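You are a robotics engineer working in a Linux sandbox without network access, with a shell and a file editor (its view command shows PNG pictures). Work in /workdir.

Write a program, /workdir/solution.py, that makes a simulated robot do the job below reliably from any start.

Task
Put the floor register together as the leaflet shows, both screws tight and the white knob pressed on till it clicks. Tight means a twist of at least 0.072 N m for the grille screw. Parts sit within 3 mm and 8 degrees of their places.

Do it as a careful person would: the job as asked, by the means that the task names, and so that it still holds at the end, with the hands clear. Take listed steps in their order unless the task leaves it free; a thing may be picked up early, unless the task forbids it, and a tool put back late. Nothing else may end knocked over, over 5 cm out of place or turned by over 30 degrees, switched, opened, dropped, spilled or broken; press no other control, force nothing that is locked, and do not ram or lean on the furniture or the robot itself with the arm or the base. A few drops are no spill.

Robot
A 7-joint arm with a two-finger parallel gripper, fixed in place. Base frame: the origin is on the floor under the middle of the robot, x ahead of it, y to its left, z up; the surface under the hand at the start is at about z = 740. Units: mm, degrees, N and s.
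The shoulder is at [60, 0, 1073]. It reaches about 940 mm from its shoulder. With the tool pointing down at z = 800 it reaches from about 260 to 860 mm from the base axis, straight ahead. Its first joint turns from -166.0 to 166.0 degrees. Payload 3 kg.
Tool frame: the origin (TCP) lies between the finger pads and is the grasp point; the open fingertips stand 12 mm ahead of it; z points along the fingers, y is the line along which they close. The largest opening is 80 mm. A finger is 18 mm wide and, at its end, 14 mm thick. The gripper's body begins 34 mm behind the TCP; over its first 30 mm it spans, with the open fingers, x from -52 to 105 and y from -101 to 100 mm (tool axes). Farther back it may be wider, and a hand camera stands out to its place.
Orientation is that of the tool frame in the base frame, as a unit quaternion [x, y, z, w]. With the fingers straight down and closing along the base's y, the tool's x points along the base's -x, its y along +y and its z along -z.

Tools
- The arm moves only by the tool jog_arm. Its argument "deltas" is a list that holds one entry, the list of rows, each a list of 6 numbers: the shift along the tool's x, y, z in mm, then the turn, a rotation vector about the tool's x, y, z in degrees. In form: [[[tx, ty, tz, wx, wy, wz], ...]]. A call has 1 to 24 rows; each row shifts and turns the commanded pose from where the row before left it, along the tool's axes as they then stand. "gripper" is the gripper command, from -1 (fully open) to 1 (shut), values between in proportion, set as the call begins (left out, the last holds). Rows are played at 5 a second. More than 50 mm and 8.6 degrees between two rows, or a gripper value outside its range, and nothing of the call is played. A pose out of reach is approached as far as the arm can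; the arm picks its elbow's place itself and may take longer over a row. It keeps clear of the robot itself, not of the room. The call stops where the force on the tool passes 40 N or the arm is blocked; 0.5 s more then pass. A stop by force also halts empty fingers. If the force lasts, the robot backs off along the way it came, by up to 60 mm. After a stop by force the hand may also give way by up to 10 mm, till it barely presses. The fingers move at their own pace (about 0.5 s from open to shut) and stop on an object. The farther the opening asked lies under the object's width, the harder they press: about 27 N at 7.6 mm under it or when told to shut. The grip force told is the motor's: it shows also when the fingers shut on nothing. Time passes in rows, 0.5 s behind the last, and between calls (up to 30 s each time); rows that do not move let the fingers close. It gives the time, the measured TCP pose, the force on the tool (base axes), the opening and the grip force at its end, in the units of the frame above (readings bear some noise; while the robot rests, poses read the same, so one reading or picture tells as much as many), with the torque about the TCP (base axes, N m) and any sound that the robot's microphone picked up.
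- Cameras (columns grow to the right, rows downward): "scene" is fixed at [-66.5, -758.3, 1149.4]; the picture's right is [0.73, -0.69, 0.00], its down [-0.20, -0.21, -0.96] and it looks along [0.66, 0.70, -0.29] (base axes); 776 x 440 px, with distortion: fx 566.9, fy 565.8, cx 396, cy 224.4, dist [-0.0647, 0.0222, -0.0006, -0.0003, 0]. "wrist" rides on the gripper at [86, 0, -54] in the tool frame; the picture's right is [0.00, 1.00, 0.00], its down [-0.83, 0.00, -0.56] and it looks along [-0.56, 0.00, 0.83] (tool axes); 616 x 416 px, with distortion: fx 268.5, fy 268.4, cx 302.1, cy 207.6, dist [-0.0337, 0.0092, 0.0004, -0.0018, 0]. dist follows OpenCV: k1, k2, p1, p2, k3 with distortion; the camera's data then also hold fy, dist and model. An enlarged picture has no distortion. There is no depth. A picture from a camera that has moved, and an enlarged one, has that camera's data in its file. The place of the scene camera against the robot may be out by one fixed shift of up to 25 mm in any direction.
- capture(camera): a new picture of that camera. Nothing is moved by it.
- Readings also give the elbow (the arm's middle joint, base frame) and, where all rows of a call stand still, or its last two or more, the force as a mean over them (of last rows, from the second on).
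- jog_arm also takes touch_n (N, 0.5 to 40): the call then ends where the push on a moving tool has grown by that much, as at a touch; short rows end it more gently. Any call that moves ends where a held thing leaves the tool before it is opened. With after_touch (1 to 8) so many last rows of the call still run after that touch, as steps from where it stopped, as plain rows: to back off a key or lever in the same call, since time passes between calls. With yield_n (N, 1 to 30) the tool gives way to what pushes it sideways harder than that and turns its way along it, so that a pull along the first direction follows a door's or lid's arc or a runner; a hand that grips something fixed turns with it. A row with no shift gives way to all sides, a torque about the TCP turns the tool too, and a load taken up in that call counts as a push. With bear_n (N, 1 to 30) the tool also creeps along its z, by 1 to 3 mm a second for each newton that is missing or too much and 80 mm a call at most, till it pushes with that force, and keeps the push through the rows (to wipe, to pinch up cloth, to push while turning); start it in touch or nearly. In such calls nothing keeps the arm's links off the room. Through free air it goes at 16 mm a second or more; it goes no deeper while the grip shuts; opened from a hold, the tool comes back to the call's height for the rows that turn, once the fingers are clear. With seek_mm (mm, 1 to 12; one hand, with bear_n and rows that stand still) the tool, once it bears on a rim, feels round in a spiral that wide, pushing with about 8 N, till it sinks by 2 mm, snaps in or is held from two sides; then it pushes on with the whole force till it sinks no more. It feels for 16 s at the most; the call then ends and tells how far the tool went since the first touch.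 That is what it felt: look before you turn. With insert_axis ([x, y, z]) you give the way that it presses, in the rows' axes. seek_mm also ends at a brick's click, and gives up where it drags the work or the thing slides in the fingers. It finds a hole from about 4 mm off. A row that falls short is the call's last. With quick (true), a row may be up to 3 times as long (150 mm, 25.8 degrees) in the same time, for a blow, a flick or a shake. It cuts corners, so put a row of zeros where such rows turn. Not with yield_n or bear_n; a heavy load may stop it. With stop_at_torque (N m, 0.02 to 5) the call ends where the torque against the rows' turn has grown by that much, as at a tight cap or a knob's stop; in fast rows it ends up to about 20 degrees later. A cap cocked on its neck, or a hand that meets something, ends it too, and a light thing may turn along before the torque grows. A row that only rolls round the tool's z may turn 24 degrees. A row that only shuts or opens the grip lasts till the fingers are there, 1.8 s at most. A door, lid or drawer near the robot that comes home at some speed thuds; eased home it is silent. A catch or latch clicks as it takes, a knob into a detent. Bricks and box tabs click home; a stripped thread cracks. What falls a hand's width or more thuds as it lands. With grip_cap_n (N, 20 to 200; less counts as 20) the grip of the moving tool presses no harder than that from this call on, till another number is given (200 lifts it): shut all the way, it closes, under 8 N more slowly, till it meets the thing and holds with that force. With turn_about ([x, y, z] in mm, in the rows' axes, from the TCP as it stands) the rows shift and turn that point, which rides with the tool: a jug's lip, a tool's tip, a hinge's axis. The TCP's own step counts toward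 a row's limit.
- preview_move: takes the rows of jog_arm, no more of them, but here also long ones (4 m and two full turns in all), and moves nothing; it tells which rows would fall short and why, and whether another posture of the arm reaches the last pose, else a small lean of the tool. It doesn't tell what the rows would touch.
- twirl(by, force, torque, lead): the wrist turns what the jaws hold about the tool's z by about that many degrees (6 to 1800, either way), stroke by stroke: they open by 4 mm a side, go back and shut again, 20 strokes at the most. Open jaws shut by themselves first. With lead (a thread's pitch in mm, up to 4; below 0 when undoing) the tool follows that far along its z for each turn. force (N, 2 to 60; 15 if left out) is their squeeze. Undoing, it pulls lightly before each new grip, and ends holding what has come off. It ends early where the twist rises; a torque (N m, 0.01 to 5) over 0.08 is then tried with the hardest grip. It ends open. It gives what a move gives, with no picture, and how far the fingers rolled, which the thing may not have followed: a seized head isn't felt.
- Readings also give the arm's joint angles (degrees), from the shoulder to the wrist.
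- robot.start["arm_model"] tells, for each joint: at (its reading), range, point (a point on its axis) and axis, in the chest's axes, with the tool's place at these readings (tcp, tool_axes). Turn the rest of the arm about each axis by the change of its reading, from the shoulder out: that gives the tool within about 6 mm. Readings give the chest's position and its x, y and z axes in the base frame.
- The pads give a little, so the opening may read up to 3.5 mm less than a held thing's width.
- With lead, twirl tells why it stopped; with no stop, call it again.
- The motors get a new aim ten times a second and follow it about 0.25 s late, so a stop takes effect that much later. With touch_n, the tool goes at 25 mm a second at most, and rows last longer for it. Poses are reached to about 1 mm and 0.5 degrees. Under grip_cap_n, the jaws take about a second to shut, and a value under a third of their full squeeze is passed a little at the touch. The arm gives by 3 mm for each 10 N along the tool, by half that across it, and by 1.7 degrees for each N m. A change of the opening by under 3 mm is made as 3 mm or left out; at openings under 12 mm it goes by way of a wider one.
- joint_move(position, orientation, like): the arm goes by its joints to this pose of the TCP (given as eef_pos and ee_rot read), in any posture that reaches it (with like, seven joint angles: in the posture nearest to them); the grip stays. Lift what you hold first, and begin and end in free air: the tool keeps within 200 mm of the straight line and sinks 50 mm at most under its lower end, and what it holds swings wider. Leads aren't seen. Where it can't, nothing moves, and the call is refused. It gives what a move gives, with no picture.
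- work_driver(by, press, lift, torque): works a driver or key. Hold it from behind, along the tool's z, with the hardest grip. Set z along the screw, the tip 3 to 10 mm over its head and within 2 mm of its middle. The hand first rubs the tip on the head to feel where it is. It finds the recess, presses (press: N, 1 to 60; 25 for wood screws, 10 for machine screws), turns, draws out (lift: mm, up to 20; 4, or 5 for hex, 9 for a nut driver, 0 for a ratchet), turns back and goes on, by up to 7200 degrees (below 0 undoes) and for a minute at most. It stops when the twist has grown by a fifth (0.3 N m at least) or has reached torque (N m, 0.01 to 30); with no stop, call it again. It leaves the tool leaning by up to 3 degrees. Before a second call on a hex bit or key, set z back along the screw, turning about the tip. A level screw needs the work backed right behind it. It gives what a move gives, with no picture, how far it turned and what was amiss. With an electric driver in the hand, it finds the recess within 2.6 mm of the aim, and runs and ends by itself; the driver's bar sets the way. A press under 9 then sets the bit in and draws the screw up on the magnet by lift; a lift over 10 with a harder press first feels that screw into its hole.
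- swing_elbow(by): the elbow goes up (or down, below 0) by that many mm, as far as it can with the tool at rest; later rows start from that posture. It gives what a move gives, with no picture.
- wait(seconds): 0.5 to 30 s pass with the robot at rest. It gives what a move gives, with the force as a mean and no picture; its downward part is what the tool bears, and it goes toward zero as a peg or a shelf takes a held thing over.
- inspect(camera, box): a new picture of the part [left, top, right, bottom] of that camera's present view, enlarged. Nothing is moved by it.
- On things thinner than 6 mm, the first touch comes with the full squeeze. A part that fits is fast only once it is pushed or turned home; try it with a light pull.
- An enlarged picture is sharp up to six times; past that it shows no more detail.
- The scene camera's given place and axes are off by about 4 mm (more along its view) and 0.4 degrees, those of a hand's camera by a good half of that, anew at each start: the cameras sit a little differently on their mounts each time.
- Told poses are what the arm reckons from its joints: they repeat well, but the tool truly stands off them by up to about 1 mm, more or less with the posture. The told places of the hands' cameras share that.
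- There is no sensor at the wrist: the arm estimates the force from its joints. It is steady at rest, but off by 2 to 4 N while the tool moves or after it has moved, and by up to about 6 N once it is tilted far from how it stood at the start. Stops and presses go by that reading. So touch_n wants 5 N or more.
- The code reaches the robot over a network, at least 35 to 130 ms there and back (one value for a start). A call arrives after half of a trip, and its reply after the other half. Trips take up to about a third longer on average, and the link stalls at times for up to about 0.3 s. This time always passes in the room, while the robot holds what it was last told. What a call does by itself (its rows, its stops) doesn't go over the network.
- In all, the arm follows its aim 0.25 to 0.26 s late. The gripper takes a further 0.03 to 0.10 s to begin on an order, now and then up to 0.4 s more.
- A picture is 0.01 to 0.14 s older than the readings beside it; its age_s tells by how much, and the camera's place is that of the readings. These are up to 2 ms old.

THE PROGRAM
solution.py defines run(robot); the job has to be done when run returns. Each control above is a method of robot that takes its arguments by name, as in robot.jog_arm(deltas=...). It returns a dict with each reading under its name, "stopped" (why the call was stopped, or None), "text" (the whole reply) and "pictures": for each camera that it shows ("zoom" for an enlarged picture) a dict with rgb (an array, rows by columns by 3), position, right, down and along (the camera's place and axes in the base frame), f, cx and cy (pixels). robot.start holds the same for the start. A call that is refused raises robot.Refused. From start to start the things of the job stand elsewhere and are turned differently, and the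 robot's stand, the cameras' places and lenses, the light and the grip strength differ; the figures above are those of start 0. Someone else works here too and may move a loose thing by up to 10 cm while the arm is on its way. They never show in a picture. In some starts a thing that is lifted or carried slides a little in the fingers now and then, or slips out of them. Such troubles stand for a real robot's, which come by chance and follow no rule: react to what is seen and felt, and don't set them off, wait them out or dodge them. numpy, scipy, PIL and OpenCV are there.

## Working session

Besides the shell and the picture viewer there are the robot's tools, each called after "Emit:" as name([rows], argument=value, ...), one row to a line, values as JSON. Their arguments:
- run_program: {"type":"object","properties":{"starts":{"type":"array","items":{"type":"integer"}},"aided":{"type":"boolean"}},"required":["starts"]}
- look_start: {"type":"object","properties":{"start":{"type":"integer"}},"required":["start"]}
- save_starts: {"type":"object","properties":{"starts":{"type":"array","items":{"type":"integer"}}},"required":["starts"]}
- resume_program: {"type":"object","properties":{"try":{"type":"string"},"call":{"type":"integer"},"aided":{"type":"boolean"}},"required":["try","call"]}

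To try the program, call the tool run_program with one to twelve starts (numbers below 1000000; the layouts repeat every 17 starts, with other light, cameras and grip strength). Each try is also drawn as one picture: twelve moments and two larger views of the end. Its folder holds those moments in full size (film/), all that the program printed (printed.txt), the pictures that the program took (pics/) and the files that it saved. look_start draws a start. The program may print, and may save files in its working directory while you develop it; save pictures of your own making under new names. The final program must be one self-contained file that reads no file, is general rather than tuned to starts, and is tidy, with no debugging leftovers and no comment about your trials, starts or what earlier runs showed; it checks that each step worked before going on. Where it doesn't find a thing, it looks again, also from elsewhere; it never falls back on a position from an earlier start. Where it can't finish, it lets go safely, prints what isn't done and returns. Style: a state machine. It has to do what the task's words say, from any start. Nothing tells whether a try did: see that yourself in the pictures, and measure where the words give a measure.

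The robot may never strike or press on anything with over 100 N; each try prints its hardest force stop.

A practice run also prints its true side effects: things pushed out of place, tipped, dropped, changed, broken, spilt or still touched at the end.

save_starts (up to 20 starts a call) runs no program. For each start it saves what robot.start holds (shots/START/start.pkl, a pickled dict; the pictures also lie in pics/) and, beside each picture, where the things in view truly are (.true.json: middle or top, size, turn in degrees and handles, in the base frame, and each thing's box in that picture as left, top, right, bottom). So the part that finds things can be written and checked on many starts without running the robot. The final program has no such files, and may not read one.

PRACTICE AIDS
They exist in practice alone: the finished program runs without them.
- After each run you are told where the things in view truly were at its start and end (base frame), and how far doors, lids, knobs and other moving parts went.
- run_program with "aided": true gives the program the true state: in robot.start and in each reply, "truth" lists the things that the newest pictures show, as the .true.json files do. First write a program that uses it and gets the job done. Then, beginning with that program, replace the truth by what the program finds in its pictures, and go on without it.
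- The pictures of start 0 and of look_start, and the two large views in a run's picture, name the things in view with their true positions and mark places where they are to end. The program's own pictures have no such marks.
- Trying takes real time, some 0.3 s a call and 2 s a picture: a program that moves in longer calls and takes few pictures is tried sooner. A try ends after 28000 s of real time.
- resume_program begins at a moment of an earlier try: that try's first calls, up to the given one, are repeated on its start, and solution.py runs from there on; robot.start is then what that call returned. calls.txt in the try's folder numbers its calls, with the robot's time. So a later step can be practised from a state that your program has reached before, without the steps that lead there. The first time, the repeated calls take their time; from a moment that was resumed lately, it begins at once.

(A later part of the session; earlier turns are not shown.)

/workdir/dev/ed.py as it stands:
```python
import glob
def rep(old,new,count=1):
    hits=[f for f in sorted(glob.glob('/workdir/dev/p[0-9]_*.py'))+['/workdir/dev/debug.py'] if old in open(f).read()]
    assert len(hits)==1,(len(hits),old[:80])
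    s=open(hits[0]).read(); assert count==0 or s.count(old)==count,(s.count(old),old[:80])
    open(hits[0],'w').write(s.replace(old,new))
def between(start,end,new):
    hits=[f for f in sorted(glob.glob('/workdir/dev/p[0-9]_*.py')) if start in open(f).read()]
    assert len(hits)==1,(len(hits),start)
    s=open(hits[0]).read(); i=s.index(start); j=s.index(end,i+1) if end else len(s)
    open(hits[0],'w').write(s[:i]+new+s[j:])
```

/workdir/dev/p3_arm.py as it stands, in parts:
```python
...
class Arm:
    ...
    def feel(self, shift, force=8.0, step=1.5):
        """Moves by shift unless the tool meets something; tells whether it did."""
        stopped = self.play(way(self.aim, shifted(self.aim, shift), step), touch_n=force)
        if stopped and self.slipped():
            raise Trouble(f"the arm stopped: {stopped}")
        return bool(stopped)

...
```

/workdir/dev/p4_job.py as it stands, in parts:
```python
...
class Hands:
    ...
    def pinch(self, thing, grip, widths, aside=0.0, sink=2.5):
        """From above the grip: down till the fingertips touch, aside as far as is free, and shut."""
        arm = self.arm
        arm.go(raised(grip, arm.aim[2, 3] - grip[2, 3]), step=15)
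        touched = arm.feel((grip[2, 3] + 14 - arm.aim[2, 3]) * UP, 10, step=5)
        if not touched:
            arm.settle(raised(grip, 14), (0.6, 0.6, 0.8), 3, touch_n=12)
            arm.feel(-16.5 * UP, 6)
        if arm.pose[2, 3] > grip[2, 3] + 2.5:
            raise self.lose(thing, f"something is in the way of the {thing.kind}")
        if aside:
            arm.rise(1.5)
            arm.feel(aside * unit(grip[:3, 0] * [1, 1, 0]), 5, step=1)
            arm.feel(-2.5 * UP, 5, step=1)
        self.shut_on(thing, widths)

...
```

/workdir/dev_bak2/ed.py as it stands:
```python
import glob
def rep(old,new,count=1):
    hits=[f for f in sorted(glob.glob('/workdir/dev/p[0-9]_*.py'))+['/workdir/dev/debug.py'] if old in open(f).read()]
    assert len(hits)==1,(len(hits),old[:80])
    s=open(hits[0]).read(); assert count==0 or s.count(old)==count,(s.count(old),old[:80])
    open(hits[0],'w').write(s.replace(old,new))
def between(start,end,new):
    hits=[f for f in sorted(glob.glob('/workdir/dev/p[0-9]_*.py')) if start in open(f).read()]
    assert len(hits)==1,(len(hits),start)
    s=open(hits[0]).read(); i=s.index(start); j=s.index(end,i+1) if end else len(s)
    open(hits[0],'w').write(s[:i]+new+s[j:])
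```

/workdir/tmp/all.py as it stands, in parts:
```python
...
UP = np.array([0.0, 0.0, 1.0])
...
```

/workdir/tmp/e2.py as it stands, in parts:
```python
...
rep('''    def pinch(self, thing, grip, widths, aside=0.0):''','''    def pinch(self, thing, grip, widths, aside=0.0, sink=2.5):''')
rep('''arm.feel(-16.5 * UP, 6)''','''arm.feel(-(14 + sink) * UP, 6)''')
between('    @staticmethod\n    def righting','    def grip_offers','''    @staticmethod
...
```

```bash
cd /workdir; cat dev/p2_parts.py dev/p3_arm.py
```

```text
# ---------------------------------------------------------------- the parts

def both_sides(tone, corners, axis):
    return (tone, corners), (tone, corners * np.where(np.arange(3) == axis, -1, 1))


RIM_HEIGHT = 56.0
FRAME = Shape(("dark", box(153, 55, (0, 55.2))), ("dark", box(173, 14, (53, 55.2))),
              sharp=lambda points: points[:, 2] > 52.5)
FRAME_WALLS = Shape(*both_sides("dark", box(153, (46, 55), (0, RIM_HEIGHT)), 1),
                    *both_sides("dark", box((145, 153), 55, (0, RIM_HEIGHT)), 0))
LOUVER = Shape(("brass", drum(1, [(-51, 2.6), (51, 2.6)], (-17.1, 0, 2.5))),
               ("pale", box((-15, 20), 44.2, (0, 1.2))), (None, box(8.5, 6.5, (0, 21))))
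BLADE = Shape(("pale", box(17.5, 44.2, (0, 1.2))))
ROD = Shape(LOUVER.solids[0], LOUVER.solids[2])
BAR = Shape(("red", box(138, 2, (1, 19))), ("red", box(7.5, 2, (18, 42.7))),
            ("red", box(2.5, 2, (42, 54))))
BAR_BACK = Shape(*BAR.solids, sharp=lambda points: points[:, 2] > 17)
STEM = Shape(("red", box(3, 2, (42, 53))), sharp=lambda points: points[:, 2] > 44)
GRILLE = Shape(*both_sides("copper", box(174.5, (47, 68.8), (7, 11)), 1),
               *both_sides("copper", box(146, (47, 50), (2, 11)), 1),
               *both_sides("copper", box((143.8, 174.5), 68.8, (7, 11)), 0),
               *both_sides("copper", box(31, (4.1, 11), (8, 11)), 1),
               *both_sides("copper", box((30, 146), 5.3, (6.5, 11)), 0),
               *both_sides("copper", box((30.2, 34), 47, (7, 11)), 0))
GRILLE_RIM = Shape(("copper", box(174.3, 68.7, (7, 11))))
KNOB = Shape(("pale", drum(2, [(17.8, 8.05), (18, 8)])))
KNOB_FOOT = Shape(("pale", drum(2, [(0, 9.6), (14, 9.6)], sides=48)),
                  sharp=lambda points: points[:, 2] < 0.2)
KNOB_BODY = Shape(("white", drum(2, [(0, 9.95), (14.2, 10), (18, 7.6)], sides=48)))
# A screw's origin is the middle of its head; x runs toward its tip.
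SCREW = Shape(("brass", drum(0, [(-2, 3.5), (-0.8, 4.4), (2, 4.4)])),
              ("brass", drum(0, [(2, 2.3), (16.9, 2.3), (18, 1.7)])))
HEAD = Shape(SCREW.solids[0])
CROWN = Shape(SCREW.solids[0], sharp=lambda points: points[:, 0] < 0)
HOLE = Shape(("shade", drum(2, [(-0.55, 3.0), (-0.5, 3.0)])))
SCREW_LIE = (0, 0, 4.4, 0, 9, 0)
# The driver's origin is the point of its axis where it is gripped; x runs toward its tip.
DRIVER = Shape(("brass", drum(0, [(-25, 5.1), (-22, 12.2), (-17, 16), (-10, 16.2)])),
               ("dark", drum(0, [(-10, 16.2), (27, 16.5), (53.5, 11.6)])),
               ("brass", drum(0, [(53.5, 11.6), (71, 12.8), (76, 10)])),
               ("steel", drum(0, [(76, 2.7), (173.5, 2.7), (178.5, 0.8)])))
DRIVER_LIE = (0, 0, 16.2, 0, 1.8, 0)
DRIVER_CAPS = Shape(DRIVER.solids[0], DRIVER.solids[2],
                    sharp=lambda points: np.abs(points[:, 0] - 22) > 32.5)
BIT = Shape((None, drum(0, [(-100, 2.7), (-16, 2.7)])),
            ("shade", drum(0, [(-15, 2.95), (-8, 2.95), (0, 0.4)])))
TIPS = {"screw": 18.0, "driver": 178.5, "knob": 0.0}
BLOCK = Shape(("sallow", box(45, 18, (0, 19))))
# The leaflet is known by the four drawings in its lower row; its origin is under its front edge.
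LEAFLET_LEAN = make_pose([0, 0, 0], turn([-26.7, 0, 0]))
LEAFLET = Shape(*[("shade", apply(LEAFLET_LEAN, [[x, 0, up] for x, up in drawing])) for drawing in (
    ((-195, 62), (-112, 38), (-103, 68), (-186, 89)), ((-99, 12), (2, 12), (2, 74), (-99, 97)),
    ((9, 76), (88, 50), (99, 80), (18, 101)), ((107, 52), (197, 52), (197, 88), (107, 88)))])


def fingertips(width):
    """The rounded ends of both fingers, in the tool's axes."""
    side = [(8.5, -9), (8.5, 8), (7.6, 11.1), (5.6, 12.3), (3, 12.5)]
    tip = np.array([[s * x, y, z] for x, z in side for s in (1, -1)
                    for y in (width / 2, width / 2 + 11)])
    return [tip, tip * [1, -1, 1]]


def finger_solids(width):
    """All of the fingers that can hide something from the wrist camera."""
    pad = box(9, (width / 2, width / 2 + 15), (-10, 12.5))
    shank = box(11, (width / 2, width / 2 + 27), (-36, -9))
    return [solid * [1, side, 1] for solid in (pad, shank) for side in (1, -1)]


def skin(corners, pitch):
    """Points all over the faces of a box."""
    low, high = corners.min(0), corners.max(0)
    counts = np.ceil((high - low) / pitch).astype(int) + 1
    shares = np.stack(np.meshgrid(*[np.linspace(0, 1, n) for n in counts]), -1).reshape(-1, 3)
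    return low + shares[np.any((shares == 0) | (shares == 1), 1)] * (high - low)


@functools.lru_cache(maxsize=None)
def hand_skin(width):
    """Points over the fingers, the gripper's body, its plug, the camera and the wrist."""
    inner = width / 2
    finger = np.concatenate([skin(box(6, (inner, inner + 14), (9, 12.5)), 4),
                             skin(box(8.5, (inner, inner + 14), (-9, 10)), 4),
                             skin(box(10, (inner + 2, inner + 19), (-20, -9)), 6),
                             skin(box(11, (inner + 2, inner + 27), (-34, -20)), 7)])
    return np.concatenate([finger, finger * [1, -1, 1],
                           skin(box(22, 101, (-48, -34)), 8), skin(box(27, 101, (-68, -48)), 12),
                           skin(box(32, 101, (-130, -68)), 16),
                           skin(box((-52, -32), 20, (-95, -46)), 10),
                           skin(box((68, 108), 20, (-80, -37)), 10),
                           skin(box((32, 70), 20, (-90, -55)), 14),
                           skin(box(55, 55, (-290, -130)), 28)])


# The room that each kind of thing takes, as boxes in its own axes.
BULK = {
    "frame": [box(153, 55, (0, RIM_HEIGHT)), box(173, 14, (0, RIM_HEIGHT)),
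              box(115, 75, (0, 12)), box(175, 30, (0, 12))],
    "leaflet": [box(212, (-2, 120), (0, 300))],
    "wall": [box((-900, -585), (30, 200), (0, 1200))],
    "grille": [box(175, 69, (0, 11))],
    "tie bar": [box(138, 2, (0, 20)), box(8, 2, (0, 54))],
    "stand": [box(122, 20, (0, 18))],
    "driver": [box((-24, 81), 17, 17), box((81, 180), 4, 4)],
    "louver": [box((-20, -14), 51, (0, 5.2)), box((-15, 20), 44.5, (0, 1.5)), box(8, 6, (0, 21))],
    "knob": [box(10, 10, (0, 18))],
    "block": [box(46, 19, (0, 19))],
    "screw": [box((-2, 18), 4.5, 4.5)],
    "head": [box(5, 5, (0, 9))],
}
BULK["fitted louver"] = BULK["louver"]
TABLE_TOP = box((-575, 555), (-272, 395), 999)
HOLLOWS = {"frame": box(150, 49, 500), "grille": box(30, 47, 500)}


# ---------------------------------------------------------------- arm and camera

def way(start, goal, step, turn_step=8.0, fewest=0.5):
    """Poses from start to goal; the hand turns the way that its last joint allows."""
    swing = hand_yaw(goal) - hand_yaw(start)
    if np.linalg.norm(offset(start, goal)[3:]) < 30:
        swing = wrap(swing)
    lean = turn_vector(start[:3, :3].T @ turn_z(-swing) @ goal[:3, :3])
    shift = goal[:3, 3] - start[:3, 3]
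    count = math.ceil(max(np.linalg.norm(shift) / step, math.hypot(swing, np.linalg.norm(lean))
                          * (1.4 if abs(swing) > 5 < np.linalg.norm(lean) else 1) / turn_step, fewest))
    return [make_pose(start[:3, 3] + shift * share,
                      turn_z(swing * share) @ start[:3, :3] @ turn(lean * share))
            for share in np.arange(1, count + 1) / count]


class Arm:
    """Moves the tool. pose is where it stands, aim where it was last sent."""

    def __init__(self, robot):
        self.robot = robot
        self.sounds = []
        self.take(robot.start)
        self.aim = self.pose
        self.wrist_range = robot.start["arm_model"]["range"][6]
        chest = np.array(robot.start["chest position"], float)
        self.shoulder = chest + robot.start["arm_model"]["point"][1] @ np.array(
            robot.start["chest axes"], float)

    def take(self, reply):
        self.reply = reply
        self.pose = make_pose(reply["eef_pos"], Rotation.from_quat(reply["ee_rot"]).as_matrix())
        self.width = float(reply["grip_width"])
        if reply.get("heard"):
            self.sounds.append(str(reply["heard"]))

    @property
    def height(self):
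        return self.pose[2, 3] - TABLE

    def strain(self, pose):
        """0 for a pose that is easy to reach; above 1 for one that is likely out of reach."""
        fingers = pose[:3, 2]
        back = self.shoulder - (pose[:3, 3] - 207 * fingers)
        back -= 88 * unit(back - (back @ fingers) * fingers)
        stretch = np.linalg.norm(back)
        twist = abs(hand_yaw(pose) - heading(pose[:3, 3]) - 45)
        slope = math.acos(min(1, (stretch ** 2 + 48200) / (786 * stretch))) + math.asin(back[2] / stretch)
        bend = math.degrees(slope + math.atan2(-fingers[:2] @ unit(back[:2]), -fingers[2]))
        return max(0, (stretch - 670) / 40, (300 - stretch) / 70, (twist - 130) / 34, (bend - 98) / 25)

    def reaches(self, goal, start=None):
        poses = [self.aim] + [pose for pose in (start, goal) if pose is not None]
        path = poses[:1] + [pose for a, b in zip(poses, poses[1:]) for pose in way(a, b, 300, 50)]
        rows = [offset(a, b).tolist() for a, b in zip(path, path[1:])]
        return "every row is in reach" in self.robot.preview_move(deltas=[rows])["text"]

    def play(self, poses, **options):
        """Runs through the poses and tells why it stopped early, or None."""
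        for first in range(0, len(poses), 24):
            chunk = [self.aim] + poses[first:first + 24]
            rows = [offset(a, b).tolist() for a, b in zip(chunk, chunk[1:])]
            self.take(self.robot.jog_arm(deltas=[rows], **options))
            self.aim = chunk[-1]
            if self.reply["stopped"]:
                self.aim = self.pose
                return self.reply["stopped"]
        return None

    def rest(self, seconds=0.5):
        self.take(self.robot.wait(seconds=seconds))

    def go(self, *goals, step=40.0, turn_step=8.0, **options):
        """Through free air to the goals, one after the other."""
        poses = [self.aim]
        for goal in goals:
            poses += way(poses[-1], goal, step, turn_step)
        stopped = self.play(poses[1:] + poses[-1:] * 2, **options)
        if stopped:
            raise Trouble(f"the arm stopped: {stopped}")
        miss = offset(self.pose, self.aim)
        if np.linalg.norm(miss[:3]) > 5 or np.linalg.norm(miss[3:]) > 2.5:
            self.aim = self.pose
            if np.linalg.norm(miss[:3]) > 15 or np.linalg.norm(miss[3:]) > 5:
                raise OutOfReach("the arm did not reach its pose")

    def settle(self, goal, within=(0.7, 0.5, 0.8), tries=4, **options):
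        """Goes to a near goal and corrects until the readings agree with it."""
        self.go(goal, step=10, **options)
        for _ in range(tries):
            miss = offset(self.pose, goal)
            if np.all(np.abs(miss[:3]) < within) and np.linalg.norm(miss[3:]) < 0.4:
                break
            self.go(nudged(self.aim, miss), step=10, **options)

    def feel(self, shift, force=8.0, step=1.5):
        """Moves by shift unless the tool meets something; tells whether it did."""
        stopped = self.play(way(self.aim, shifted(self.aim, shift), step), touch_n=force)
        if stopped and self.slipped():
            raise Trouble(f"the arm stopped: {stopped}")
        return bool(stopped)

    def slipped(self):
        return "left the tool" in str(self.reply["stopped"])

    def do(self, control, **options):
        """Runs a control that moves the arm by itself, and gives what it told."""
        self.take(getattr(self.robot, control)(**options))
        self.aim = self.pose
        return self.reply["text"]

    def unwind(self):
        """Rolls the hand until its last joint is well clear of its stops."""
        excess = self.reply["joint angles"][6] - np.mean(self.wrist_range)
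        roll = np.clip(excess, -100, 100) - excess
        self.play([nudged(self.aim, [0, 0, 0, 0, 0, roll * share])
                   for share in (0.2, 0.4, 0.6, 0.8, 1, 1, 1)])

    def rise(self, height, step=12.0):
        self.go(raised(self.aim, height), step=step)

    def grip(self, width):
        self.play([self.aim] * 3, gripper=float(np.clip(1 - width / 40, -1, 1)))
        return self.width


class Camera:
    """The wrist camera. mount is its pose in the tool's axes."""

    def __init__(self, robot, arm):
        self.robot, self.arm = robot, arm
        self.shot = robot.start["pictures"]["wrist"]
        self.mount = inverse(arm.pose) @ self.told_pose(self.shot)
        self.roll = np.eye(3)
        self.tint = (0.0, 0.0)

    @staticmethod
    def told_pose(shot):
        axes = np.stack([shot["right"], shot["down"], shot["along"]], 1)
        return make_pose(shot["position"], Rotation.from_matrix(axes).as_matrix())

    def shoot(self, points):
        """The whole view, or an enlarged part of it that holds the points."""
        if points is not None:
            lens = Lens(self.shot, self.arm.pose @ self.mount)
            pixels = np.clip(lens.project(points), 0, lens.size)
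            low, high = pixels.min(0), pixels.max(0)
            size = lens.size * max(1 / 6, np.max((high - low) / lens.size))
            corner = np.clip((low + high - size) / 2, 0, lens.size - size)
            if size[0] < 0.9 * lens.size[0]:
                window = [int(v) for v in np.r_[corner, corner + size]]
                return self.robot.inspect(camera="wrist", box=window), "zoom"
        return self.robot.capture(camera="wrist"), "wrist"

    def take(self, points=None):
        self.arm.rest()
        reply, name = self.shoot(points)
        shot, hand = reply["pictures"][name], self.arm.pose
        pose = make_pose(apply(hand, self.mount[:3, 3]), self.told_pose(shot)[:3, :3] @ self.roll)
        return Picture(shot, pose, self.tint,
                       [apply(hand, solid) for solid in finger_solids(self.arm.width)])

    def calibrate(self):
        """Finds the camera's place on the hand from the open fingertips."""
        width, mount = self.arm.width, self.mount
        picture = self.take(apply(self.arm.pose, box(14, width / 2 + 12, (-9, 17))))
        picture.pose, picture.hiders = np.eye(4), []

        def near_pads(points):
            points = apply(mount, points)
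            return (np.abs(points[:, 1]) < width / 2 + 8) & (points[:, 2] > -6)

        tips = Shape(*[("dark", apply(inverse(mount), tip)) for tip in fingertips(width)],
                     sharp=near_pads)
        fit = fit_shape(tips, [picture], np.eye(4), (3, 3, 4, 0, 0, 0.3), 4, slack=0.25)
        if fit.score > 0.7:
            self.mount = mount @ inverse(fit.pose)
            self.roll = self.roll @ fit.pose[:3, :3].T
        return fit.score > 0.7

    def vantage(self, target, distance, yaw, elevation):
        """The hand's pose from which the camera looks at the target."""
        ahead = angle_between(self.mount[:3, 2], UP)
        rot = hand_down(yaw, 90 - ahead - elevation)
        return make_pose(target - rot @ (self.mount[:3, 3] + distance * self.mount[:3, 2]), rot)


# ---------------------------------------------------------------- the bench

class Thing:
    def __init__(self, kind, pose):
        self.kind, self.pose = kind, pose

    @property
    def place(self):
        return self.pose[:3, 3]

    def boxes(self):
        pose = self.pose @ LEAFLET_LEAN if self.kind == "leaflet" else self.pose
        return [(pose, corners) for corners in BULK[self.kind]]

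    def solids(self, margin=0.0):
        return [apply(pose, corners + margin * np.sign(corners - corners.mean(0)))
                for pose, corners in self.boxes()]

    def gaps(self, points):
        return np.min([box_gaps(corners, apply(inverse(pose), points))
                       for pose, corners in self.boxes()], 0)

    def distance(self, points, hollow=False):
        """The least distance of the points from this thing; below zero inside it."""
        gaps = self.gaps(points)
        if hollow and self.kind in HOLLOWS:
            gaps = np.maximum(gaps, -box_gaps(HOLLOWS[self.kind], apply(inverse(self.pose), points)))
        return float(gaps.min())


class Bench:
    """What is known to stand on the table. pose lies under the frame, y away from the robot."""

    def __init__(self, pose):
        self.pose = pose
        self.things = [Thing("wall", pose)]

    def at(self, x, y, z=0.0):
        return apply(self.pose, [x, y, z])

    def bears(self, points):
        """Which points lie over the table."""
        return box_gaps(TABLE_TOP, apply(inverse(self.pose), points)) < 0

    def all(self, kind):
        return [thing for thing in self.things if thing.kind == kind]

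    def add(self, kind, pose):
        self.things.append(Thing(kind, pose))
        return self.things[-1]

    def forget(self, *things):
        self.things = [thing for thing in self.things if thing not in things]

    def hiders(self, but=(), margin=0.0):
        return [solid for thing in self.things if thing not in but and thing.kind != "wall"
                for solid in thing.solids(margin)]

    def level_under(self, point):
        """The height of the surface that a small thing at this point rests on."""
        level = TABLE
        for solid in self.hiders(self.all("screw")):
            outline = cv2.convexHull(solid[:, :2].astype(np.float32))[:, 0]
            if solid[:, 2].max() < point[2] - 1 and depth_in(outline, point[None, :2])[0] > -3:
                level = max(level, solid[:, 2].max())
        return level

    def room(self, hand, width, but=(), load=(), spare=0.0):
        """The free room round the hand and its load, 40 at most; spare lifts fingers and load."""
        local = hand_skin(2 * math.ceil(width / 2))
        points = apply(hand, local)
        fingers = local[:, 2] > -15
        points[fingers, 2] += spare
        room = min(40.0, points[~fingers, 2].min() - TABLE)
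        if len(load):
            points = np.r_[points, apply(hand, load) + spare * UP]
            room = min(room, points[:, 2].min() - TABLE)
        for thing in self.things:
            if thing not in but:
                corners = np.concatenate(thing.solids())
                reach = max(room, 0)
                near = points[np.all((points > corners.min(0) - reach) & (points < corners.max(0) + reach), 1)]
                if len(near):
                    room = min(room, thing.distance(near, hollow=True))
        return room

    def way_round(self, start, goal, margin):
        """The corners of a short way that keeps from over the register as far as it can."""
        ends = apply(inverse(self.pose), [start, goal])[:, :2]
        half = np.array([175, 69]) + margin
        posts = [[x, -half[1]] for x in (-half[0], half[0], *ends[:, 0])] + [half, half * [-1, 1]]

        def cost(corners):
            points = np.linspace(corners[:-1], corners[1:], 40)
            over = np.all(np.abs(points) < half - 1, -1).mean(0)
            return np.linalg.norm(np.diff(corners, axis=0), axis=1) @ (1 + 5 * over) + 20 * len(corners)

        corners = min((np.array([ends[0], *via, ends[1]]) for count in (0, 1, 2)
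                       for via in itertools.permutations(posts, count)
                       if count < 2 or min(via[0][1], via[1][1]) < 0), key=cost)
        return np.array([self.at(x, y)[:2] for x, y in corners])
```

```bash
cd /workdir; sed -n '87,269p' tmp/e2.py > tmp/e2b_body.py; (echo "import sys; sys.path.insert(0,'/workdir/dev')"; echo "from ed import *"; cat tmp/e2b_body.py) > tmp/e2b.py; python3 - <<'E'
s=open('/workdir/dev/p4_job.py').read()
assert s.count('arm.feel(-16.5 * UP, 6)')==1
open('/workdir/dev/p4_job.py','w').write(s.replace('arm.feel(-16.5 * UP, 6)','arm.feel(-(14 + sink) * UP, 6)'))
E
cp -r dev dev_bak3; python3 tmp/e2b.py; cat dev/p4_job.py
```

```text
# ---------------------------------------------------------------- finding and handling things

class Sought(NamedTuple):
    """How a kind of thing is sought: by which mark at which level, and how it lies from there."""
    shape: Shape
    mark: Shape
    level: float
    yaws: range
    apart: tuple
    least: float
    lies: tuple = ((0, 0, 0, 0, 0, 0),)


class Long(NamedTuple):
    """A long thing in any attitude shows its tone within radius of its spine's x axis."""
    shape: Shape
    tone: str
    spine: np.ndarray
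    length: float
    radius: float
    spins: tuple


class Grip(NamedTuple):
    """Where a thing can be pinched: the point, the line along which, and its width there."""
    point: tuple
    across: tuple
    width: float
    cost: float = 0.0


SOUGHT = {
    "grille": Sought(GRILLE, GRILLE, 11, range(0, 180, 2), (250, 100), 0.35),
    "tie bar": Sought(BAR, BAR, 22, range(0, 180, 2), (250, 30), 0.25, ((0, 0, 5, 0, 0, 0),)),
    "driver": Sought(DRIVER_CAPS, DRIVER, 16, range(0, 360, 3), (40, 40), 0.12, (DRIVER_LIE,)),
    "louver": Sought(LOUVER, BLADE, 1, range(0, 180, 4), (30, 80), 0.2,
                     ((-2.5, 0, 0, 0, 0, 0), (2.5, 0, 0, 0, 0, 180))),
    "knob": Sought(KNOB, KNOB, 17, range(1), (30, 30), 0.3),
    "screw": Sought(SCREW, SCREW, 6, range(0, 360, 30), (25, 25), 0.3),
    "block": Sought(BLOCK, BLOCK, 15, range(0, 180, 6), (70, 40), 0.23),
}
LONG = {
    "louver": Long(LOUVER, "brass", make_pose([-17.1, 0, 2.5], turn_z(90)), 102, 7, tuple(range(0, 360, 30))),
    "tie bar": Long(BAR, "red", make_pose([0, 0, 12]), 276, 16, tuple(range(0, 360, 30))),
    "grille": Long(GRILLE_RIM, "copper", make_pose([0, 0, 9]), 350, 80, (0, 10, -10, 20, -20, 32, -32)),
    "driver": Long(DRIVER_CAPS, "brass", make_pose([25.5, 0, 0]), 101, 22, (0,)),
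}
GRIPS = {
    "louver": [Grip((0, 0, 14), (0, 1, 0), 12), Grip((0, 0, 14), (1, 0, 0), 16, 1)]
    + [Grip((0, y, 1.5), (1, 0, 0), 39.5, 3) for y in (-26, 26)]
    + [Grip((x, y, 1), (0, 0, 1), 3, 3) for x in (-14, 14) for y in (-26, 26)],
    "tie bar": [Grip((0, 0, 36), (0, 1, 0), 4), Grip((0, 0, 49), (1, 0, 0), 5.5),
                Grip((0, 0, 34), (1, 0, 0), 15, 6)],
    "grille": [Grip((0, 0, 8), (0, 1, 0), 22)],
    "driver": [Grip((x, 0, 0), (0, 1, 0), 32, abs(x - 22) / 8) for x in (4, 22)],
    "knob": [Grip((0, 0, 8), (0, 1, 0), 19.5), Grip((0, 0, 9), (0, 0, 1), 18, 2)],
}
LAYING_TURNS = np.array([hand_down(0, tilt, roll) for tilt in range(-46, 43, 2) for roll in range(-14, 15, 2)])
ROUND_ABOUT = {"driver": (1, 0, 0), "knob": (0, 0, 1)}
# How far a load keeps from the open register until it has to go over it.
BERTH = {"louver": 55, "screw": 30, "knob": 30}
FLAT = (8, 8, 0, 0, 0, 8)
TIP_REACH = 12.5
CLEARANCE = 22.0


class Hands:
    """Looking, moving, picking up and putting down; the job's steps build on these.

    held is the thing in the fingers, with its pose in the tool's axes. stray is a thing that was
    let go or lost and has not been seen since, with the pose that it is thought to have.
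    """

    def __init__(self, robot):
        self.robot = robot
        self.arm = Arm(robot)
        self.camera = Camera(robot, self.arm)
        self.bench = None
        self.calibrated = False
        self.surveys = itertools.count()
        self.chance = np.random.default_rng(0)
        self.held, self.stray = None, None
        self.home, self.widths = None, None

    # -- moving

    def load(self):
        """Points over the held thing, in the tool's axes."""
        if self.held is None:
            return ()
        return apply(self.held.pose, np.concatenate([skin(b, 10) for b in BULK[self.held.kind]]))

    def clear_level(self, pose, opening, load):
        """The lowest level, from this pose up, with room to spare; else that with most room."""
        rooms = {}
        for lift in (0, 8, 16, 28, 40, 55, 70, 90, 115, 150, 200, 270, 350):
            rooms[lift] = self.bench.room(raised(pose, lift), opening, load=load)
            if rooms[lift] >= CLEARANCE:
                break
        lift = max(rooms, key=lambda lift: rooms[lift] - lift / 100)
        if rooms[lift] < 3:
            raise Trouble("no free way for the hand")
        return pose[2, 3] + lift

    def travel(self, goal, width=None):
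        """To the goal, over whatever stands in the way; a load goes no higher than need be."""
        arm, load = self.arm, self.load()
        start, opening, step = arm.aim, max(arm.width, width or 0), 28 if self.held else 40
        if self.bench.room(goal, opening, load=load) < -1:
            raise Trouble("no room for the hand")
        corners = np.array([start[:2, 3], goal[:2, 3]])
        if self.held and self.held.kind in BERTH:
            corners = self.bench.way_round(start[:3, 3], goal[:3, 3], BERTH[self.held.kind])
        run = np.r_[0, np.cumsum(np.linalg.norm(np.diff(corners, axis=0), axis=1) + 0.1)]
        poses = [start.copy()] + way(start, goal, math.inf, 7.5, fewest=run[-1] / (step - 2))
        for pose, at in zip(poses, np.linspace(0, run[-1], len(poses))):
            pose[:2, 3] = [np.interp(at, run, corners[:, axis]) for axis in (0, 1)]
            if self.held:
                pose[2, 3] = min(start[2, 3], goal[2, 3])
        levels = [self.clear_level(pose, opening, load) for pose in poses]
        for index, pose in enumerate(poses):
            pose[2, 3] = max(levels[max(0, index - 1):index + 2])
        options = {} if width is None else {"gripper": 1 - width / 40}
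        arm.go(*poses, goal, step=step, **options)

    def cheapest(self, offers, but=(), least_room=1.5, spare=0.0, load=()):
        """Of (cost, pose, opening, ...) offers, the best for cost, free room and easy reach."""
        best, least = None, np.inf
        for offer in sorted(offers, key=lambda offer: offer[0]):
            strain = self.arm.strain(offer[1])
            cost = offer[0] + 6 * strain ** 2
            if strain < 1.15 and cost < least:
                room = self.bench.room(offer[1], offer[2], but, load, spare)
                cost += 0.06 * max(0, 12 - room) ** 2
                if room >= least_room and cost < least:
                    best, least = (cost,) + offer[1:], cost
        return best

    def free_spots(self):
        spots = [self.bench.at(x, y) for x in range(-440, 441, 55) for y in range(-170, 101, 45)]
        return [spot for spot in spots
                if min(thing.distance(spot[None]) for thing in self.bench.things) > 50]

    # -- looking

    def face(self, target, distance, yaw=None, elevation=80, width=None):
        """Takes the camera to look at the target from about that side."""
        yaw = heading(target) if yaw is None else yaw
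        offers = [(abs(aside) / 20 + lower / 8 + (farther - 1) * 8,
                   self.camera.vantage(target, distance * farther, yaw + aside, elevation - lower),
                   max(self.arm.width, width or 0))
                  for aside in (0, 20, -20, 45, -45, 90, -90, 180)
                  for lower in (0, 10, 20, 32) for farther in (1, 1.3, 1.7)]
        best = self.cheapest([offer for offer in offers if self.arm.strain(offer[1]) < 0.7],
                             least_room=20)
        if best is None:
            raise OutOfReach("no place to look from")
        with contextlib.suppress(OutOfReach):
            self.travel(best[1], width)

    def snap(self, target, span):
        """An enlarged picture that reaches span to either side of the target."""
        lens = self.arm.pose @ self.camera.mount
        return self.camera.take(target + box(span, 0.6 * span, 0) @ lens[:3, :3].T)

    def view(self, target, distance, yaw=None, elevation=80, span=None, width=None):
        self.face(target, distance, yaw, elevation, width)
        return self.camera.take() if span is None else self.snap(target, span)

    def close_up(self, shape, pose, margin):
        """A picture of a shape from where the hand stands."""
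        around = box(*[(low - margin, high + margin) for low, high
                       in zip(shape.corners.min(0), shape.corners.max(0))])
        return self.camera.take(apply(pose, around))

    def lookouts(self, again):
        """Takes the camera over each part of the table in turn, the nearest first."""
        spots = [(-300, -120), (-420, 120), (0, 0), (400, 120), (300, -120)] if again else [
            (-370, -30), (0, 20), (370, -30)]
        while spots:
            spot = min(spots, key=lambda s: np.linalg.norm(self.bench.at(*s) - self.arm.pose[:3, 3]))
            spots.remove(spot)
            try:
                self.face(self.bench.at(*spot), 400 if again else 440,
                          yaw_of(self.bench.pose) + (110 if again else 90), 85, 4 if again else 80)
            except OutOfReach:
                continue
            yield spot

    def survey(self):
        """Pictures of the whole table, and in them the loose things that are not known yet."""
        bench = self.bench
        pictures = [self.camera.take() for _ in self.lookouts(again=next(self.surveys) % 2)]
        self.find_leaflet(pictures)
        for kind, count in self.wanted().items():
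            if len(bench.all(kind)) < count:
                self.find(kind, count, pictures)

    def wanted(self):
        raise NotImplementedError

    def find_leaflet(self, pictures):
        bench = self.bench
        known = bench.all("leaflet")
        spots = apply(bench.pose, list(itertools.product(range(-320, 321, 8), range(70, 300, 8), [0])))
        guesses = []
        for yaw in yaw_of(bench.pose) + np.arange(-30, 31, 3):
            contrast = outline_contrast(LEAFLET, pictures, spots, turn_z(yaw))
            guesses.append((contrast.max(), make_pose(spots[contrast.argmax()], turn_z(yaw))))
        guesses.sort(key=lambda guess: -guess[0])
        best = best_fit(fit_shape(LEAFLET, pictures, pose, FLAT, 8, slack=1.5) for _, pose in guesses[:3])
        if best.score > 0.35:
            bench.forget(*known)
            bench.add("leaflet", best.pose)
        elif not known:
            raise Trouble("the leaflet is not in sight")

    def find(self, kind, count, pictures):
        sought, bench = SOUGHT[kind], self.bench
        hiders = bench.hiders([t for t in bench.things if t.kind in ("stand", "screw")], 1)
        plan = Plan(pictures, nudged(bench.pose, [-10, 10, sought.level, 0, 0, 0]), (565, 285), 2,
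                    hiders)
        matches = plan.search(sought.mark, sought.yaws, 7, sought.apart, count + 3, sought.least)
        fits = [(fit_shape(sought.shape, pictures, nudged(pose, lie), FLAT, 8, hiders, 1.2), match)
                for pose, match in matches for lie in sought.lies]
        for fit, _ in sorted(fits, key=lambda pair: -pair[0].score * pair[1]):
            body = apply(fit.pose, sought.shape.middle + box(4, 4, 0) - sought.shape.middle[2] * UP)
            fresh = all(thing.distance(body) > 8 for thing in bench.all(kind))
            if fresh and fit.score > 0.42 and len(bench.all(kind)) < count:
                bench.add(kind, fit.pose)

    def need(self, kind):
        """The known things of a kind; looks for them, twice if need be, where there is none."""
        for _ in range(2):
            if not self.bench.all(kind):
                self.survey()
        if not self.bench.all(kind):
            self.stray = Thing(kind, self.bench.pose)
            raise Trouble(f"no {kind} in sight")
        return self.bench.all(kind)

    def lose(self, thing, why):
        """The trouble that a known thing has to be sought anew."""
        self.bench.forget(thing)
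        self.stray = thing
        return Trouble(why)

    def refit(self, thing, shape, pictures, spread=FLAT, reach=8, least=0.55):
        """Corrects a thing's pose from nearer pictures."""
        hiders = self.bench.hiders([thing] + self.bench.all("stand") + self.bench.all("louver"))
        fit = fit_shape(shape, pictures, thing.pose, spread, reach, hiders)
        if fit.score < least:
            raise self.lose(thing, f"the {thing.kind} is not where it was")
        thing.pose = fit.pose

    def check_hold(self, shape, picture, spread, reach=6, least=0.5, about=0.0):
        """Measures how the held thing sits in the fingers; spread holds at x = about."""
        hand, pivot = self.arm.pose, make_pose([about, 0, 0])
        shape = Shape(*[(tone, corners - [about, 0, 0]) for tone, corners in shape.solids],
                      sharp=shape.sharp)
        guess = hand @ self.held.pose @ pivot
        fit = best_fit(fit_shape(shape, [picture], raised(guess, -sag), spread, near)
                       for sag, near in ((0, 1.5), (2.5, 1.5), (5, 1.5), (0, reach)))
        if fit.score < least:
            raise Trouble(f"the {self.held.kind} does not sit in the fingers as it should")
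        self.held.pose = inverse(hand) @ fit.pose @ inverse(pivot)

    # -- finding a thing in any attitude

    def lookalikes(self, margin):
        """The parts of known things whose colour could be taken for another thing's."""
        return [(pose, corners + margin * np.sign(corners - corners.mean(0)))
                for thing in self.bench.things if thing.kind not in ("frame", "grille", "wall")
                for pose, corners in thing.boxes()[:1]]

    def search(self, kind, place):
        """The pose of a thing that was last known near the place, or None."""
        spots = [self.bench.at(x, y) for x in (-420, -210, 0, 210, 420) for y in (-150, 50)]
        spots.sort(key=lambda spot: np.linalg.norm(spot - place))
        for spot in [np.r_[place[:2], TABLE]] + spots:
            with contextlib.suppress(OutOfReach):
                pose = self.search_long(kind, spot) if kind in LONG else self.search_small(kind, spot)
                if pose is not None:
                    return pose
        return None

    def search_small(self, kind, spot):
        sought, bench = SOUGHT[kind], self.bench
        picture = self.view(spot, 300, None, 86, 170, 80)
        hiders = [apply(*part) for part in self.lookalikes(1)] if kind == "screw" else []
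        plan = Plan([picture], make_pose(spot + sought.level * UP), (200, 200), 1, hiders)
        for pose, _ in plan.search(sought.mark, sought.yaws, 5, sought.apart, 3, 0.8 * sought.least):
            pixel = picture.project(apply(pose, sought.mark.middle * [1, 1, 0]))
            level = bench.level_under(picture.on_level(pixel, TABLE + 70))
            place = picture.on_level(pixel, level + sought.level)
            if bench.bears(place):
                pose = self.locate_screw(place) if kind == "screw" else self.locate_knob(place - 7.5 * UP)
                if pose is not None:
                    return pose
        return None

    def locate_screw(self, place):
        """Looks at a brass speck from two sides; gives its pose if it is a screw."""
        pictures, rays = [], []
        for side, elevation in ((-35, 82), (45, 55)):
            try:
                picture = self.view(place, 165, heading(place) + side, elevation, span=34, width=40)
            except OutOfReach:
                return None
            pixel = picture.speck("brass", place, 25, (40, 260))
            if pixel is None:
                return None
            pictures.append(picture)
            rays.append((picture.eye, picture.ray(pixel)))
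            place = picture.on_level(pixel, place[2])
        middle = meeting(rays, place)
        for picture, (eye, ray) in zip(pictures, rays):
            picture.pose = shifted(picture.pose, middle - eye - ((middle - eye) @ ray) * ray)
        guesses = [nudged(make_pose(middle, turn_z(yaw) @ turn([0, pitch, 0])), [-6.5, 0, 0, 0, 0, 0])
                   for pitch in range(-81, 90, 18) for yaw in range(0, 360, 15)]
        guesses.sort(key=lambda pose: -sum(
            sample(p.tone("brass"), p.project(apply(pose, SCREW.corners * 0.9))).mean() for p in pictures))
        best = best_fit(fit_shape(SCREW, pictures, guess, (3, 3, 3, 0, 25, 25), 3, slack=0.5)
                        for guess in guesses[:4])
        return best.pose if best.score > 0.5 else None

    def locate_knob(self, middle):
        """Looks at a white speck from three sides; gives its pose if it is the knob."""
        pictures, fits = self.three_views(middle, 42), []
        for pitch, pace in ((0, 360), (30, 60), (60, 30), (90, 10), (120, 30), (150, 60), (180, 360)):
            for yaw in range(0, 360, pace):
                rot = turn_z(yaw) @ turn([0, pitch, 0])
                each = [fit_shape(KNOB_BODY, [picture], make_pose(middle - 9 * rot[:, 2], rot),
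                                  (4, 4, 4, 0, 0, 0), 6, slack=0.3) for picture in pictures]
                rays = [(picture.eye, unit(apply(fit.pose, [0, 0, 9]) - picture.eye))
                        for picture, fit in zip(pictures, each)]
                score = np.mean([fit.score for fit in each]) + 0.05 * (pitch % 90 == 0)
                fits.append(Fit(make_pose(meeting(rays, middle), rot), score, 0))
        best = best_fit(fits)
        middle, rot = best.pose[:3, 3], best.pose[:3, :3]
        if abs(rot[2, 2]) > 0.99:
            face = middle + drum(2, [(9, 1.5), (9, 6.2)])
            bore, ring = sample(pictures[1].tone("white"), pictures[1].project(face)).reshape(2, -1).mean(1)
            rot = turn([0, 180 * (bore < ring - 0.4), 0])
        return make_pose(middle - 9 * rot[:, 2], rot) if best.score > 0.5 else None

    def three_views(self, place, span):
        return [self.view(place, 120 + 0.8 * span, heading(place) + side, elevation, span, 80)
                for side, elevation in ((50, 62), (0, 88), (-50, 62))]

    def spines(self, kind, pictures, place, half):
        """The ends of the stretches of line round a place where a long thing may lie."""
        long = LONG[kind]
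        pitch = 2.5 if long.radius < 10 else 4.0
        axes = [np.arange(at - half, at + half, pitch) for at in place[:2]]
        heights = np.arange(1, 230 if kind == "driver" else 100, pitch)
        points = carve(pictures, long.tone, np.stack(np.meshgrid(*axes, TABLE + heights), -1).reshape(-1, 3))
        points = points[self.bench.bears(points)]
        for pose, corners in self.lookalikes(5):
            points = points[box_gaps(corners, apply(inverse(pose), points)) > 0]
        points = points[::len(points) // 3000 + 1]
        for _ in range(3):
            if len(points) > 20:
                ends, near = line_through(points, long.radius, long.length, self.chance)
                points = points[~near]
                if np.linalg.norm(ends[1] - ends[0]) > 0.25 * long.length:
                    yield ends

    def search_long(self, kind, spot):
        long = LONG[kind]
        span = max(190, 0.75 * long.length)
        for ends in self.spines(kind, self.three_views(spot + 20 * UP, span), spot, span):
            middle, close = ends.mean(0), 0.6 * long.length + 50
            pictures = self.three_views(middle, close)
            for nearer in itertools.islice(self.spines(kind, pictures, middle, close), 1):
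                fit = self.fit_long(long, pictures, nearer)
                if fit.score > 0.45:
                    return fit.pose
        return None

    @staticmethod
    def fit_long(long, pictures, ends):
        """The best fit of a long thing whose spine runs through the ends."""
        fits = []
        for first, last in (ends, ends[::-1]):
            along, unseen = unit(last - first), long.length - np.linalg.norm(last - first)
            rot = turn_z(heading(along)) @ turn([0, angle_between(along, UP) - 90, 0])
            for slide, spin in itertools.product((-0.5, 0, 0.5) if unseen > 8 else (0,), long.spins):
                spine = make_pose(ends.mean(0) + slide * unseen * along, rot @ turn([spin, 0, 0]))
                fit = fit_shape(long.shape, pictures, spine @ inverse(long.spine),
                                (5, 5, 5, 10, 10, 10), 7, slack=0.8)
                if apply(fit.pose, long.shape.corners)[:, 2].min() > TABLE - 4:
                    fits.append(fit._replace(score=fit.score + 0.05 * (fit.pose[2, 2] - 1)))
        return best_fit(fits)

    # -- picking up and putting down

    def take_hold(self, thing, grasp, widths):
        """From above the grasp: down, shut, and check that the opening lies within widths."""
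        arm = self.arm
        above = arm.aim[2, 3] - grasp[2, 3]
        arm.go(raised(grasp, above), step=15)
        if arm.feel(-(above - 3) * UP, 10, step=5):
            raise self.lose(thing, f"something is in the way of the {thing.kind}")
        arm.settle(grasp, (1.0, 0.8, 0.8), 2, touch_n=12)
        self.shut_on(thing, widths)

    def pinch(self, thing, grip, widths, aside=0.0, sink=2.5):
        """From above the grip: down till the fingertips touch, aside as far as is free, and shut."""
        arm = self.arm
        arm.go(raised(grip, arm.aim[2, 3] - grip[2, 3]), step=15)
        touched = arm.feel((grip[2, 3] + 14 - arm.aim[2, 3]) * UP, 10, step=5)
        if not touched:
            arm.settle(raised(grip, 14), (0.6, 0.6, 0.8), 3, touch_n=12)
            arm.feel(-(14 + sink) * UP, 6)
        if arm.pose[2, 3] > grip[2, 3] + 2.5:
            raise self.lose(thing, f"something is in the way of the {thing.kind}")
        if aside:
            arm.rise(1.5)
            arm.feel(aside * unit(grip[:3, 0] * [1, 1, 0]), 5, step=1)
            arm.feel(-2.5 * UP, 5, step=1)
        self.shut_on(thing, widths)

    def shut_on(self, thing, widths):
        arm = self.arm
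        opening = arm.width
        if not widths[0] < arm.grip(0) < widths[1]:
            arm.grip(opening)
            raise self.lose(thing, f"the fingers missed the {thing.kind}")
        self.bench.forget(thing)
        self.held, self.stray = Thing(thing.kind, inverse(arm.pose) @ thing.pose), None
        self.home, self.widths = thing.pose, widths

    def centre_hold(self, point=(0, 0, 0), across=(0, 1, 0)):
        """The jaws have centred this point of the held thing, and squared its sides there."""
        hold = self.held.pose
        line = hold[:3, :3] @ across
        rot = turn_onto(line, [0, np.sign(line[1]), 0]) @ hold[:3, :3]
        self.held.pose = make_pose(apply(hold, point) * [1, 0, 1] - rot @ point, rot)

    def hand_for(self, pose):
        """The hand's pose that brings the held thing to this pose."""
        return pose @ inverse(self.held.pose)

    def tip(self):
        """Where the working end of the held screw, driver or knob is."""
        return apply(self.arm.pose @ self.held.pose, [TIPS[self.held.kind], 0, 0])

    def tip_is_at(self, point, direction):
        """A touch has shown that, along this direction, the tip is level with the point."""
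        shift = direction * ((point - self.tip()) @ direction)
        self.held.pose = shifted(self.held.pose, shift @ self.arm.pose[:3, :3])

    def upright(self, tip, yaw):
        """The hand that holds the screw or driver plumb, with its tip at that point."""
        hold = self.held.pose
        rot = turn_onto(hand_down(yaw) @ hold[:3, 0], -UP) @ hand_down(yaw)
        return make_pose(tip - rot @ apply(hold, [TIPS[self.held.kind], 0, 0]), rot)

    def slant(self):
        """By how much the held screw or driver points off the fingers' line, toward the camera."""
        return math.degrees(math.atan2(self.held.pose[0, 0], self.held.pose[2, 0]))

    def propped(self, tip, yaw, lean, tilt):
        """The hand, so tilted, with the held thing's tip at a point and its shaft leaning so."""
        pivot = tip - TIPS[self.held.kind] * hand_down(yaw, lean)[:, 2]
        return make_pose(pivot - hand_down(yaw, tilt) @ self.held.place, hand_down(yaw, tilt))

    def swivelled(self, slant):
        """The held thing has been swung in the fingers to this slant."""
        self.held.pose = make_pose(self.held.place,
                                   turn([0, slant - self.slant(), 0]) @ self.held.pose[:3, :3])

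    def put_down(self, pose):
        """Lowers the held thing to about this pose until it rests there, and lets go."""
        self.travel(raised(self.hand_for(pose), 25))
        if not self.arm.feel(-17 * UP, 8, step=3):
            self.arm.feel(-16 * UP, 6)
        self.let_go(self.arm.width + 12, 50)

    def let_go(self, width, height):
        self.arm.grip(width)
        self.held, self.stray = None, Thing(self.held.kind, self.arm.pose @ self.held.pose)
        self.arm.rise(min(height, 15), step=5)
        self.arm.rise(height - min(height, 15), step=25)

    # -- righting a thing that lies awkwardly

    @staticmethod
    def righting(kind, up, turns):
        """(cost, turn): of these turns of the hand, the one that brings the tool's up nearest to up."""
        leans = np.degrees(np.arccos(np.clip(turns[:, 2] @ up, -1, 1)))
        costs = leans / (2 if kind == "tie bar" else 6) + 3 * np.abs(turns[:, 2, 1])
        return costs.min(), turns[costs.argmin()]

    def grip_offers(self, thing, pose, grip):
        """(cost, hand, opening, pose, grip) for each way to put the fingers round this grip."""
        point = apply(pose, grip.point)
        turns = LAYING_TURNS[LAYING_TURNS[:, 2, 0] > -(grip.point[2] + 18) / 100]
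        for across in np.outer((1, -1), pose[:3, :3] @ grip.across):
            slope = 90 - angle_between(across, UP)
            rolls = {float(np.clip(slope, -most, most)) for most in (4, 12, 22) if abs(slope) < most + 28}
            for roll, tilt in itertools.product(rolls, (-48, -40, -28, -14, 0, 14)):
                rot = turn_z(heading(across) - 90) @ turn([roll, 0, 0]) @ hand_down(0, tilt)
                up = turn_onto(across @ rot, [0, 1, 0]) @ (pose[:3, 2] @ rot)
                cost = (grip.cost + self.righting(thing.kind, up, turns)[0] + abs(tilt) / 15
                        + abs(roll) / 10 + abs(slope - roll) / 4)
                for depth, gap in itertools.product((2, 7, 10.5), (16, 9)):
                    hand = make_pose(point - rot @ [tilt * depth / 90, 0, depth], rot)
                    opening = grip.width + gap
                    sunk = TABLE - apply(hand, np.concatenate(fingertips(opening)))[:, 2].min()
                    if sunk < 1.5:
                        yield (cost + depth / 5 + 12 / gap + self.chance.uniform(0, 1.5),
                               raised(hand, max(sunk, 0)), opening, pose, grip)

    def plan_rescue(self, thing):
        """Any grip on the thing after which it can be set down about right."""
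        axis = np.array(ROUND_ABOUT.get(thing.kind, (0, 0, 0)))
        poses = [thing.pose @ make_pose([0, 0, 0], turn(axis * spin))
                 for spin in (range(0, 360, 15) if axis.any() else [0])]
        offers = [offer for pose in poses for grip in GRIPS[thing.kind]
                  for offer in self.grip_offers(thing, pose, grip)]
        if not axis.any():
            offers = [offer for offer in offers if self.arm.strain(offer[1]) < 1.15 and thing.distance(
                apply(offer[1], hand_skin(2 * math.ceil(offer[2] / 2))), hollow=True) > 1]
        return self.cheapest(offers, [thing], 0.5, spare=3)

    def plan_bed(self, wishes, holds):
        """A pose for the held thing on the table: one of the wishes, or where a hold is easy."""
        hold, load = self.held.pose, self.load()
        low, body = np.r_[load, np.concatenate(fingertips(self.arm.width))], hand_skin(20)
        spare = (body[body[:, 2] < -15] @ LAYING_TURNS[:, 2].T).min(0) - (low @ LAYING_TURNS[:, 2].T).min(0)
        _, lean = self.righting(self.held.kind, hold[:3, 2], LAYING_TURNS[spare > 4.5])
        lowest = (low @ lean[2]).min()
        beds = [(-20, wish) for wish in wishes] + [
            (0, flat_pose(*spot[:2], yaw_of(self.bench.pose) + yaw))
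            for spot in self.free_spots() for yaw in range(0, 360, 45)]
        offers = []
        for cost, bed in beds:
            rot = turn_z(yaw_of(bed) - heading(lean @ hold[:3, 1]) + 90) @ lean
            hand = make_pose([*(bed[:3, 3] - rot @ hold[:3, 3])[:2], TABLE - lowest], rot)
            cost += (np.linalg.norm(hand[:3, 3] - self.arm.pose[:3, 3]) / 80 + self.chance.uniform(0, 1)
                     + 6 * min(self.arm.strain(bed @ easy) for easy in holds))
            offers.append((cost, hand, self.arm.width + 12))
        plan = self.cheapest(offers, least_room=4, spare=8, load=load)
        if plan is None:
            raise Trouble(f"no free place for the {self.held.kind}")
        return plan[1] @ hold
```

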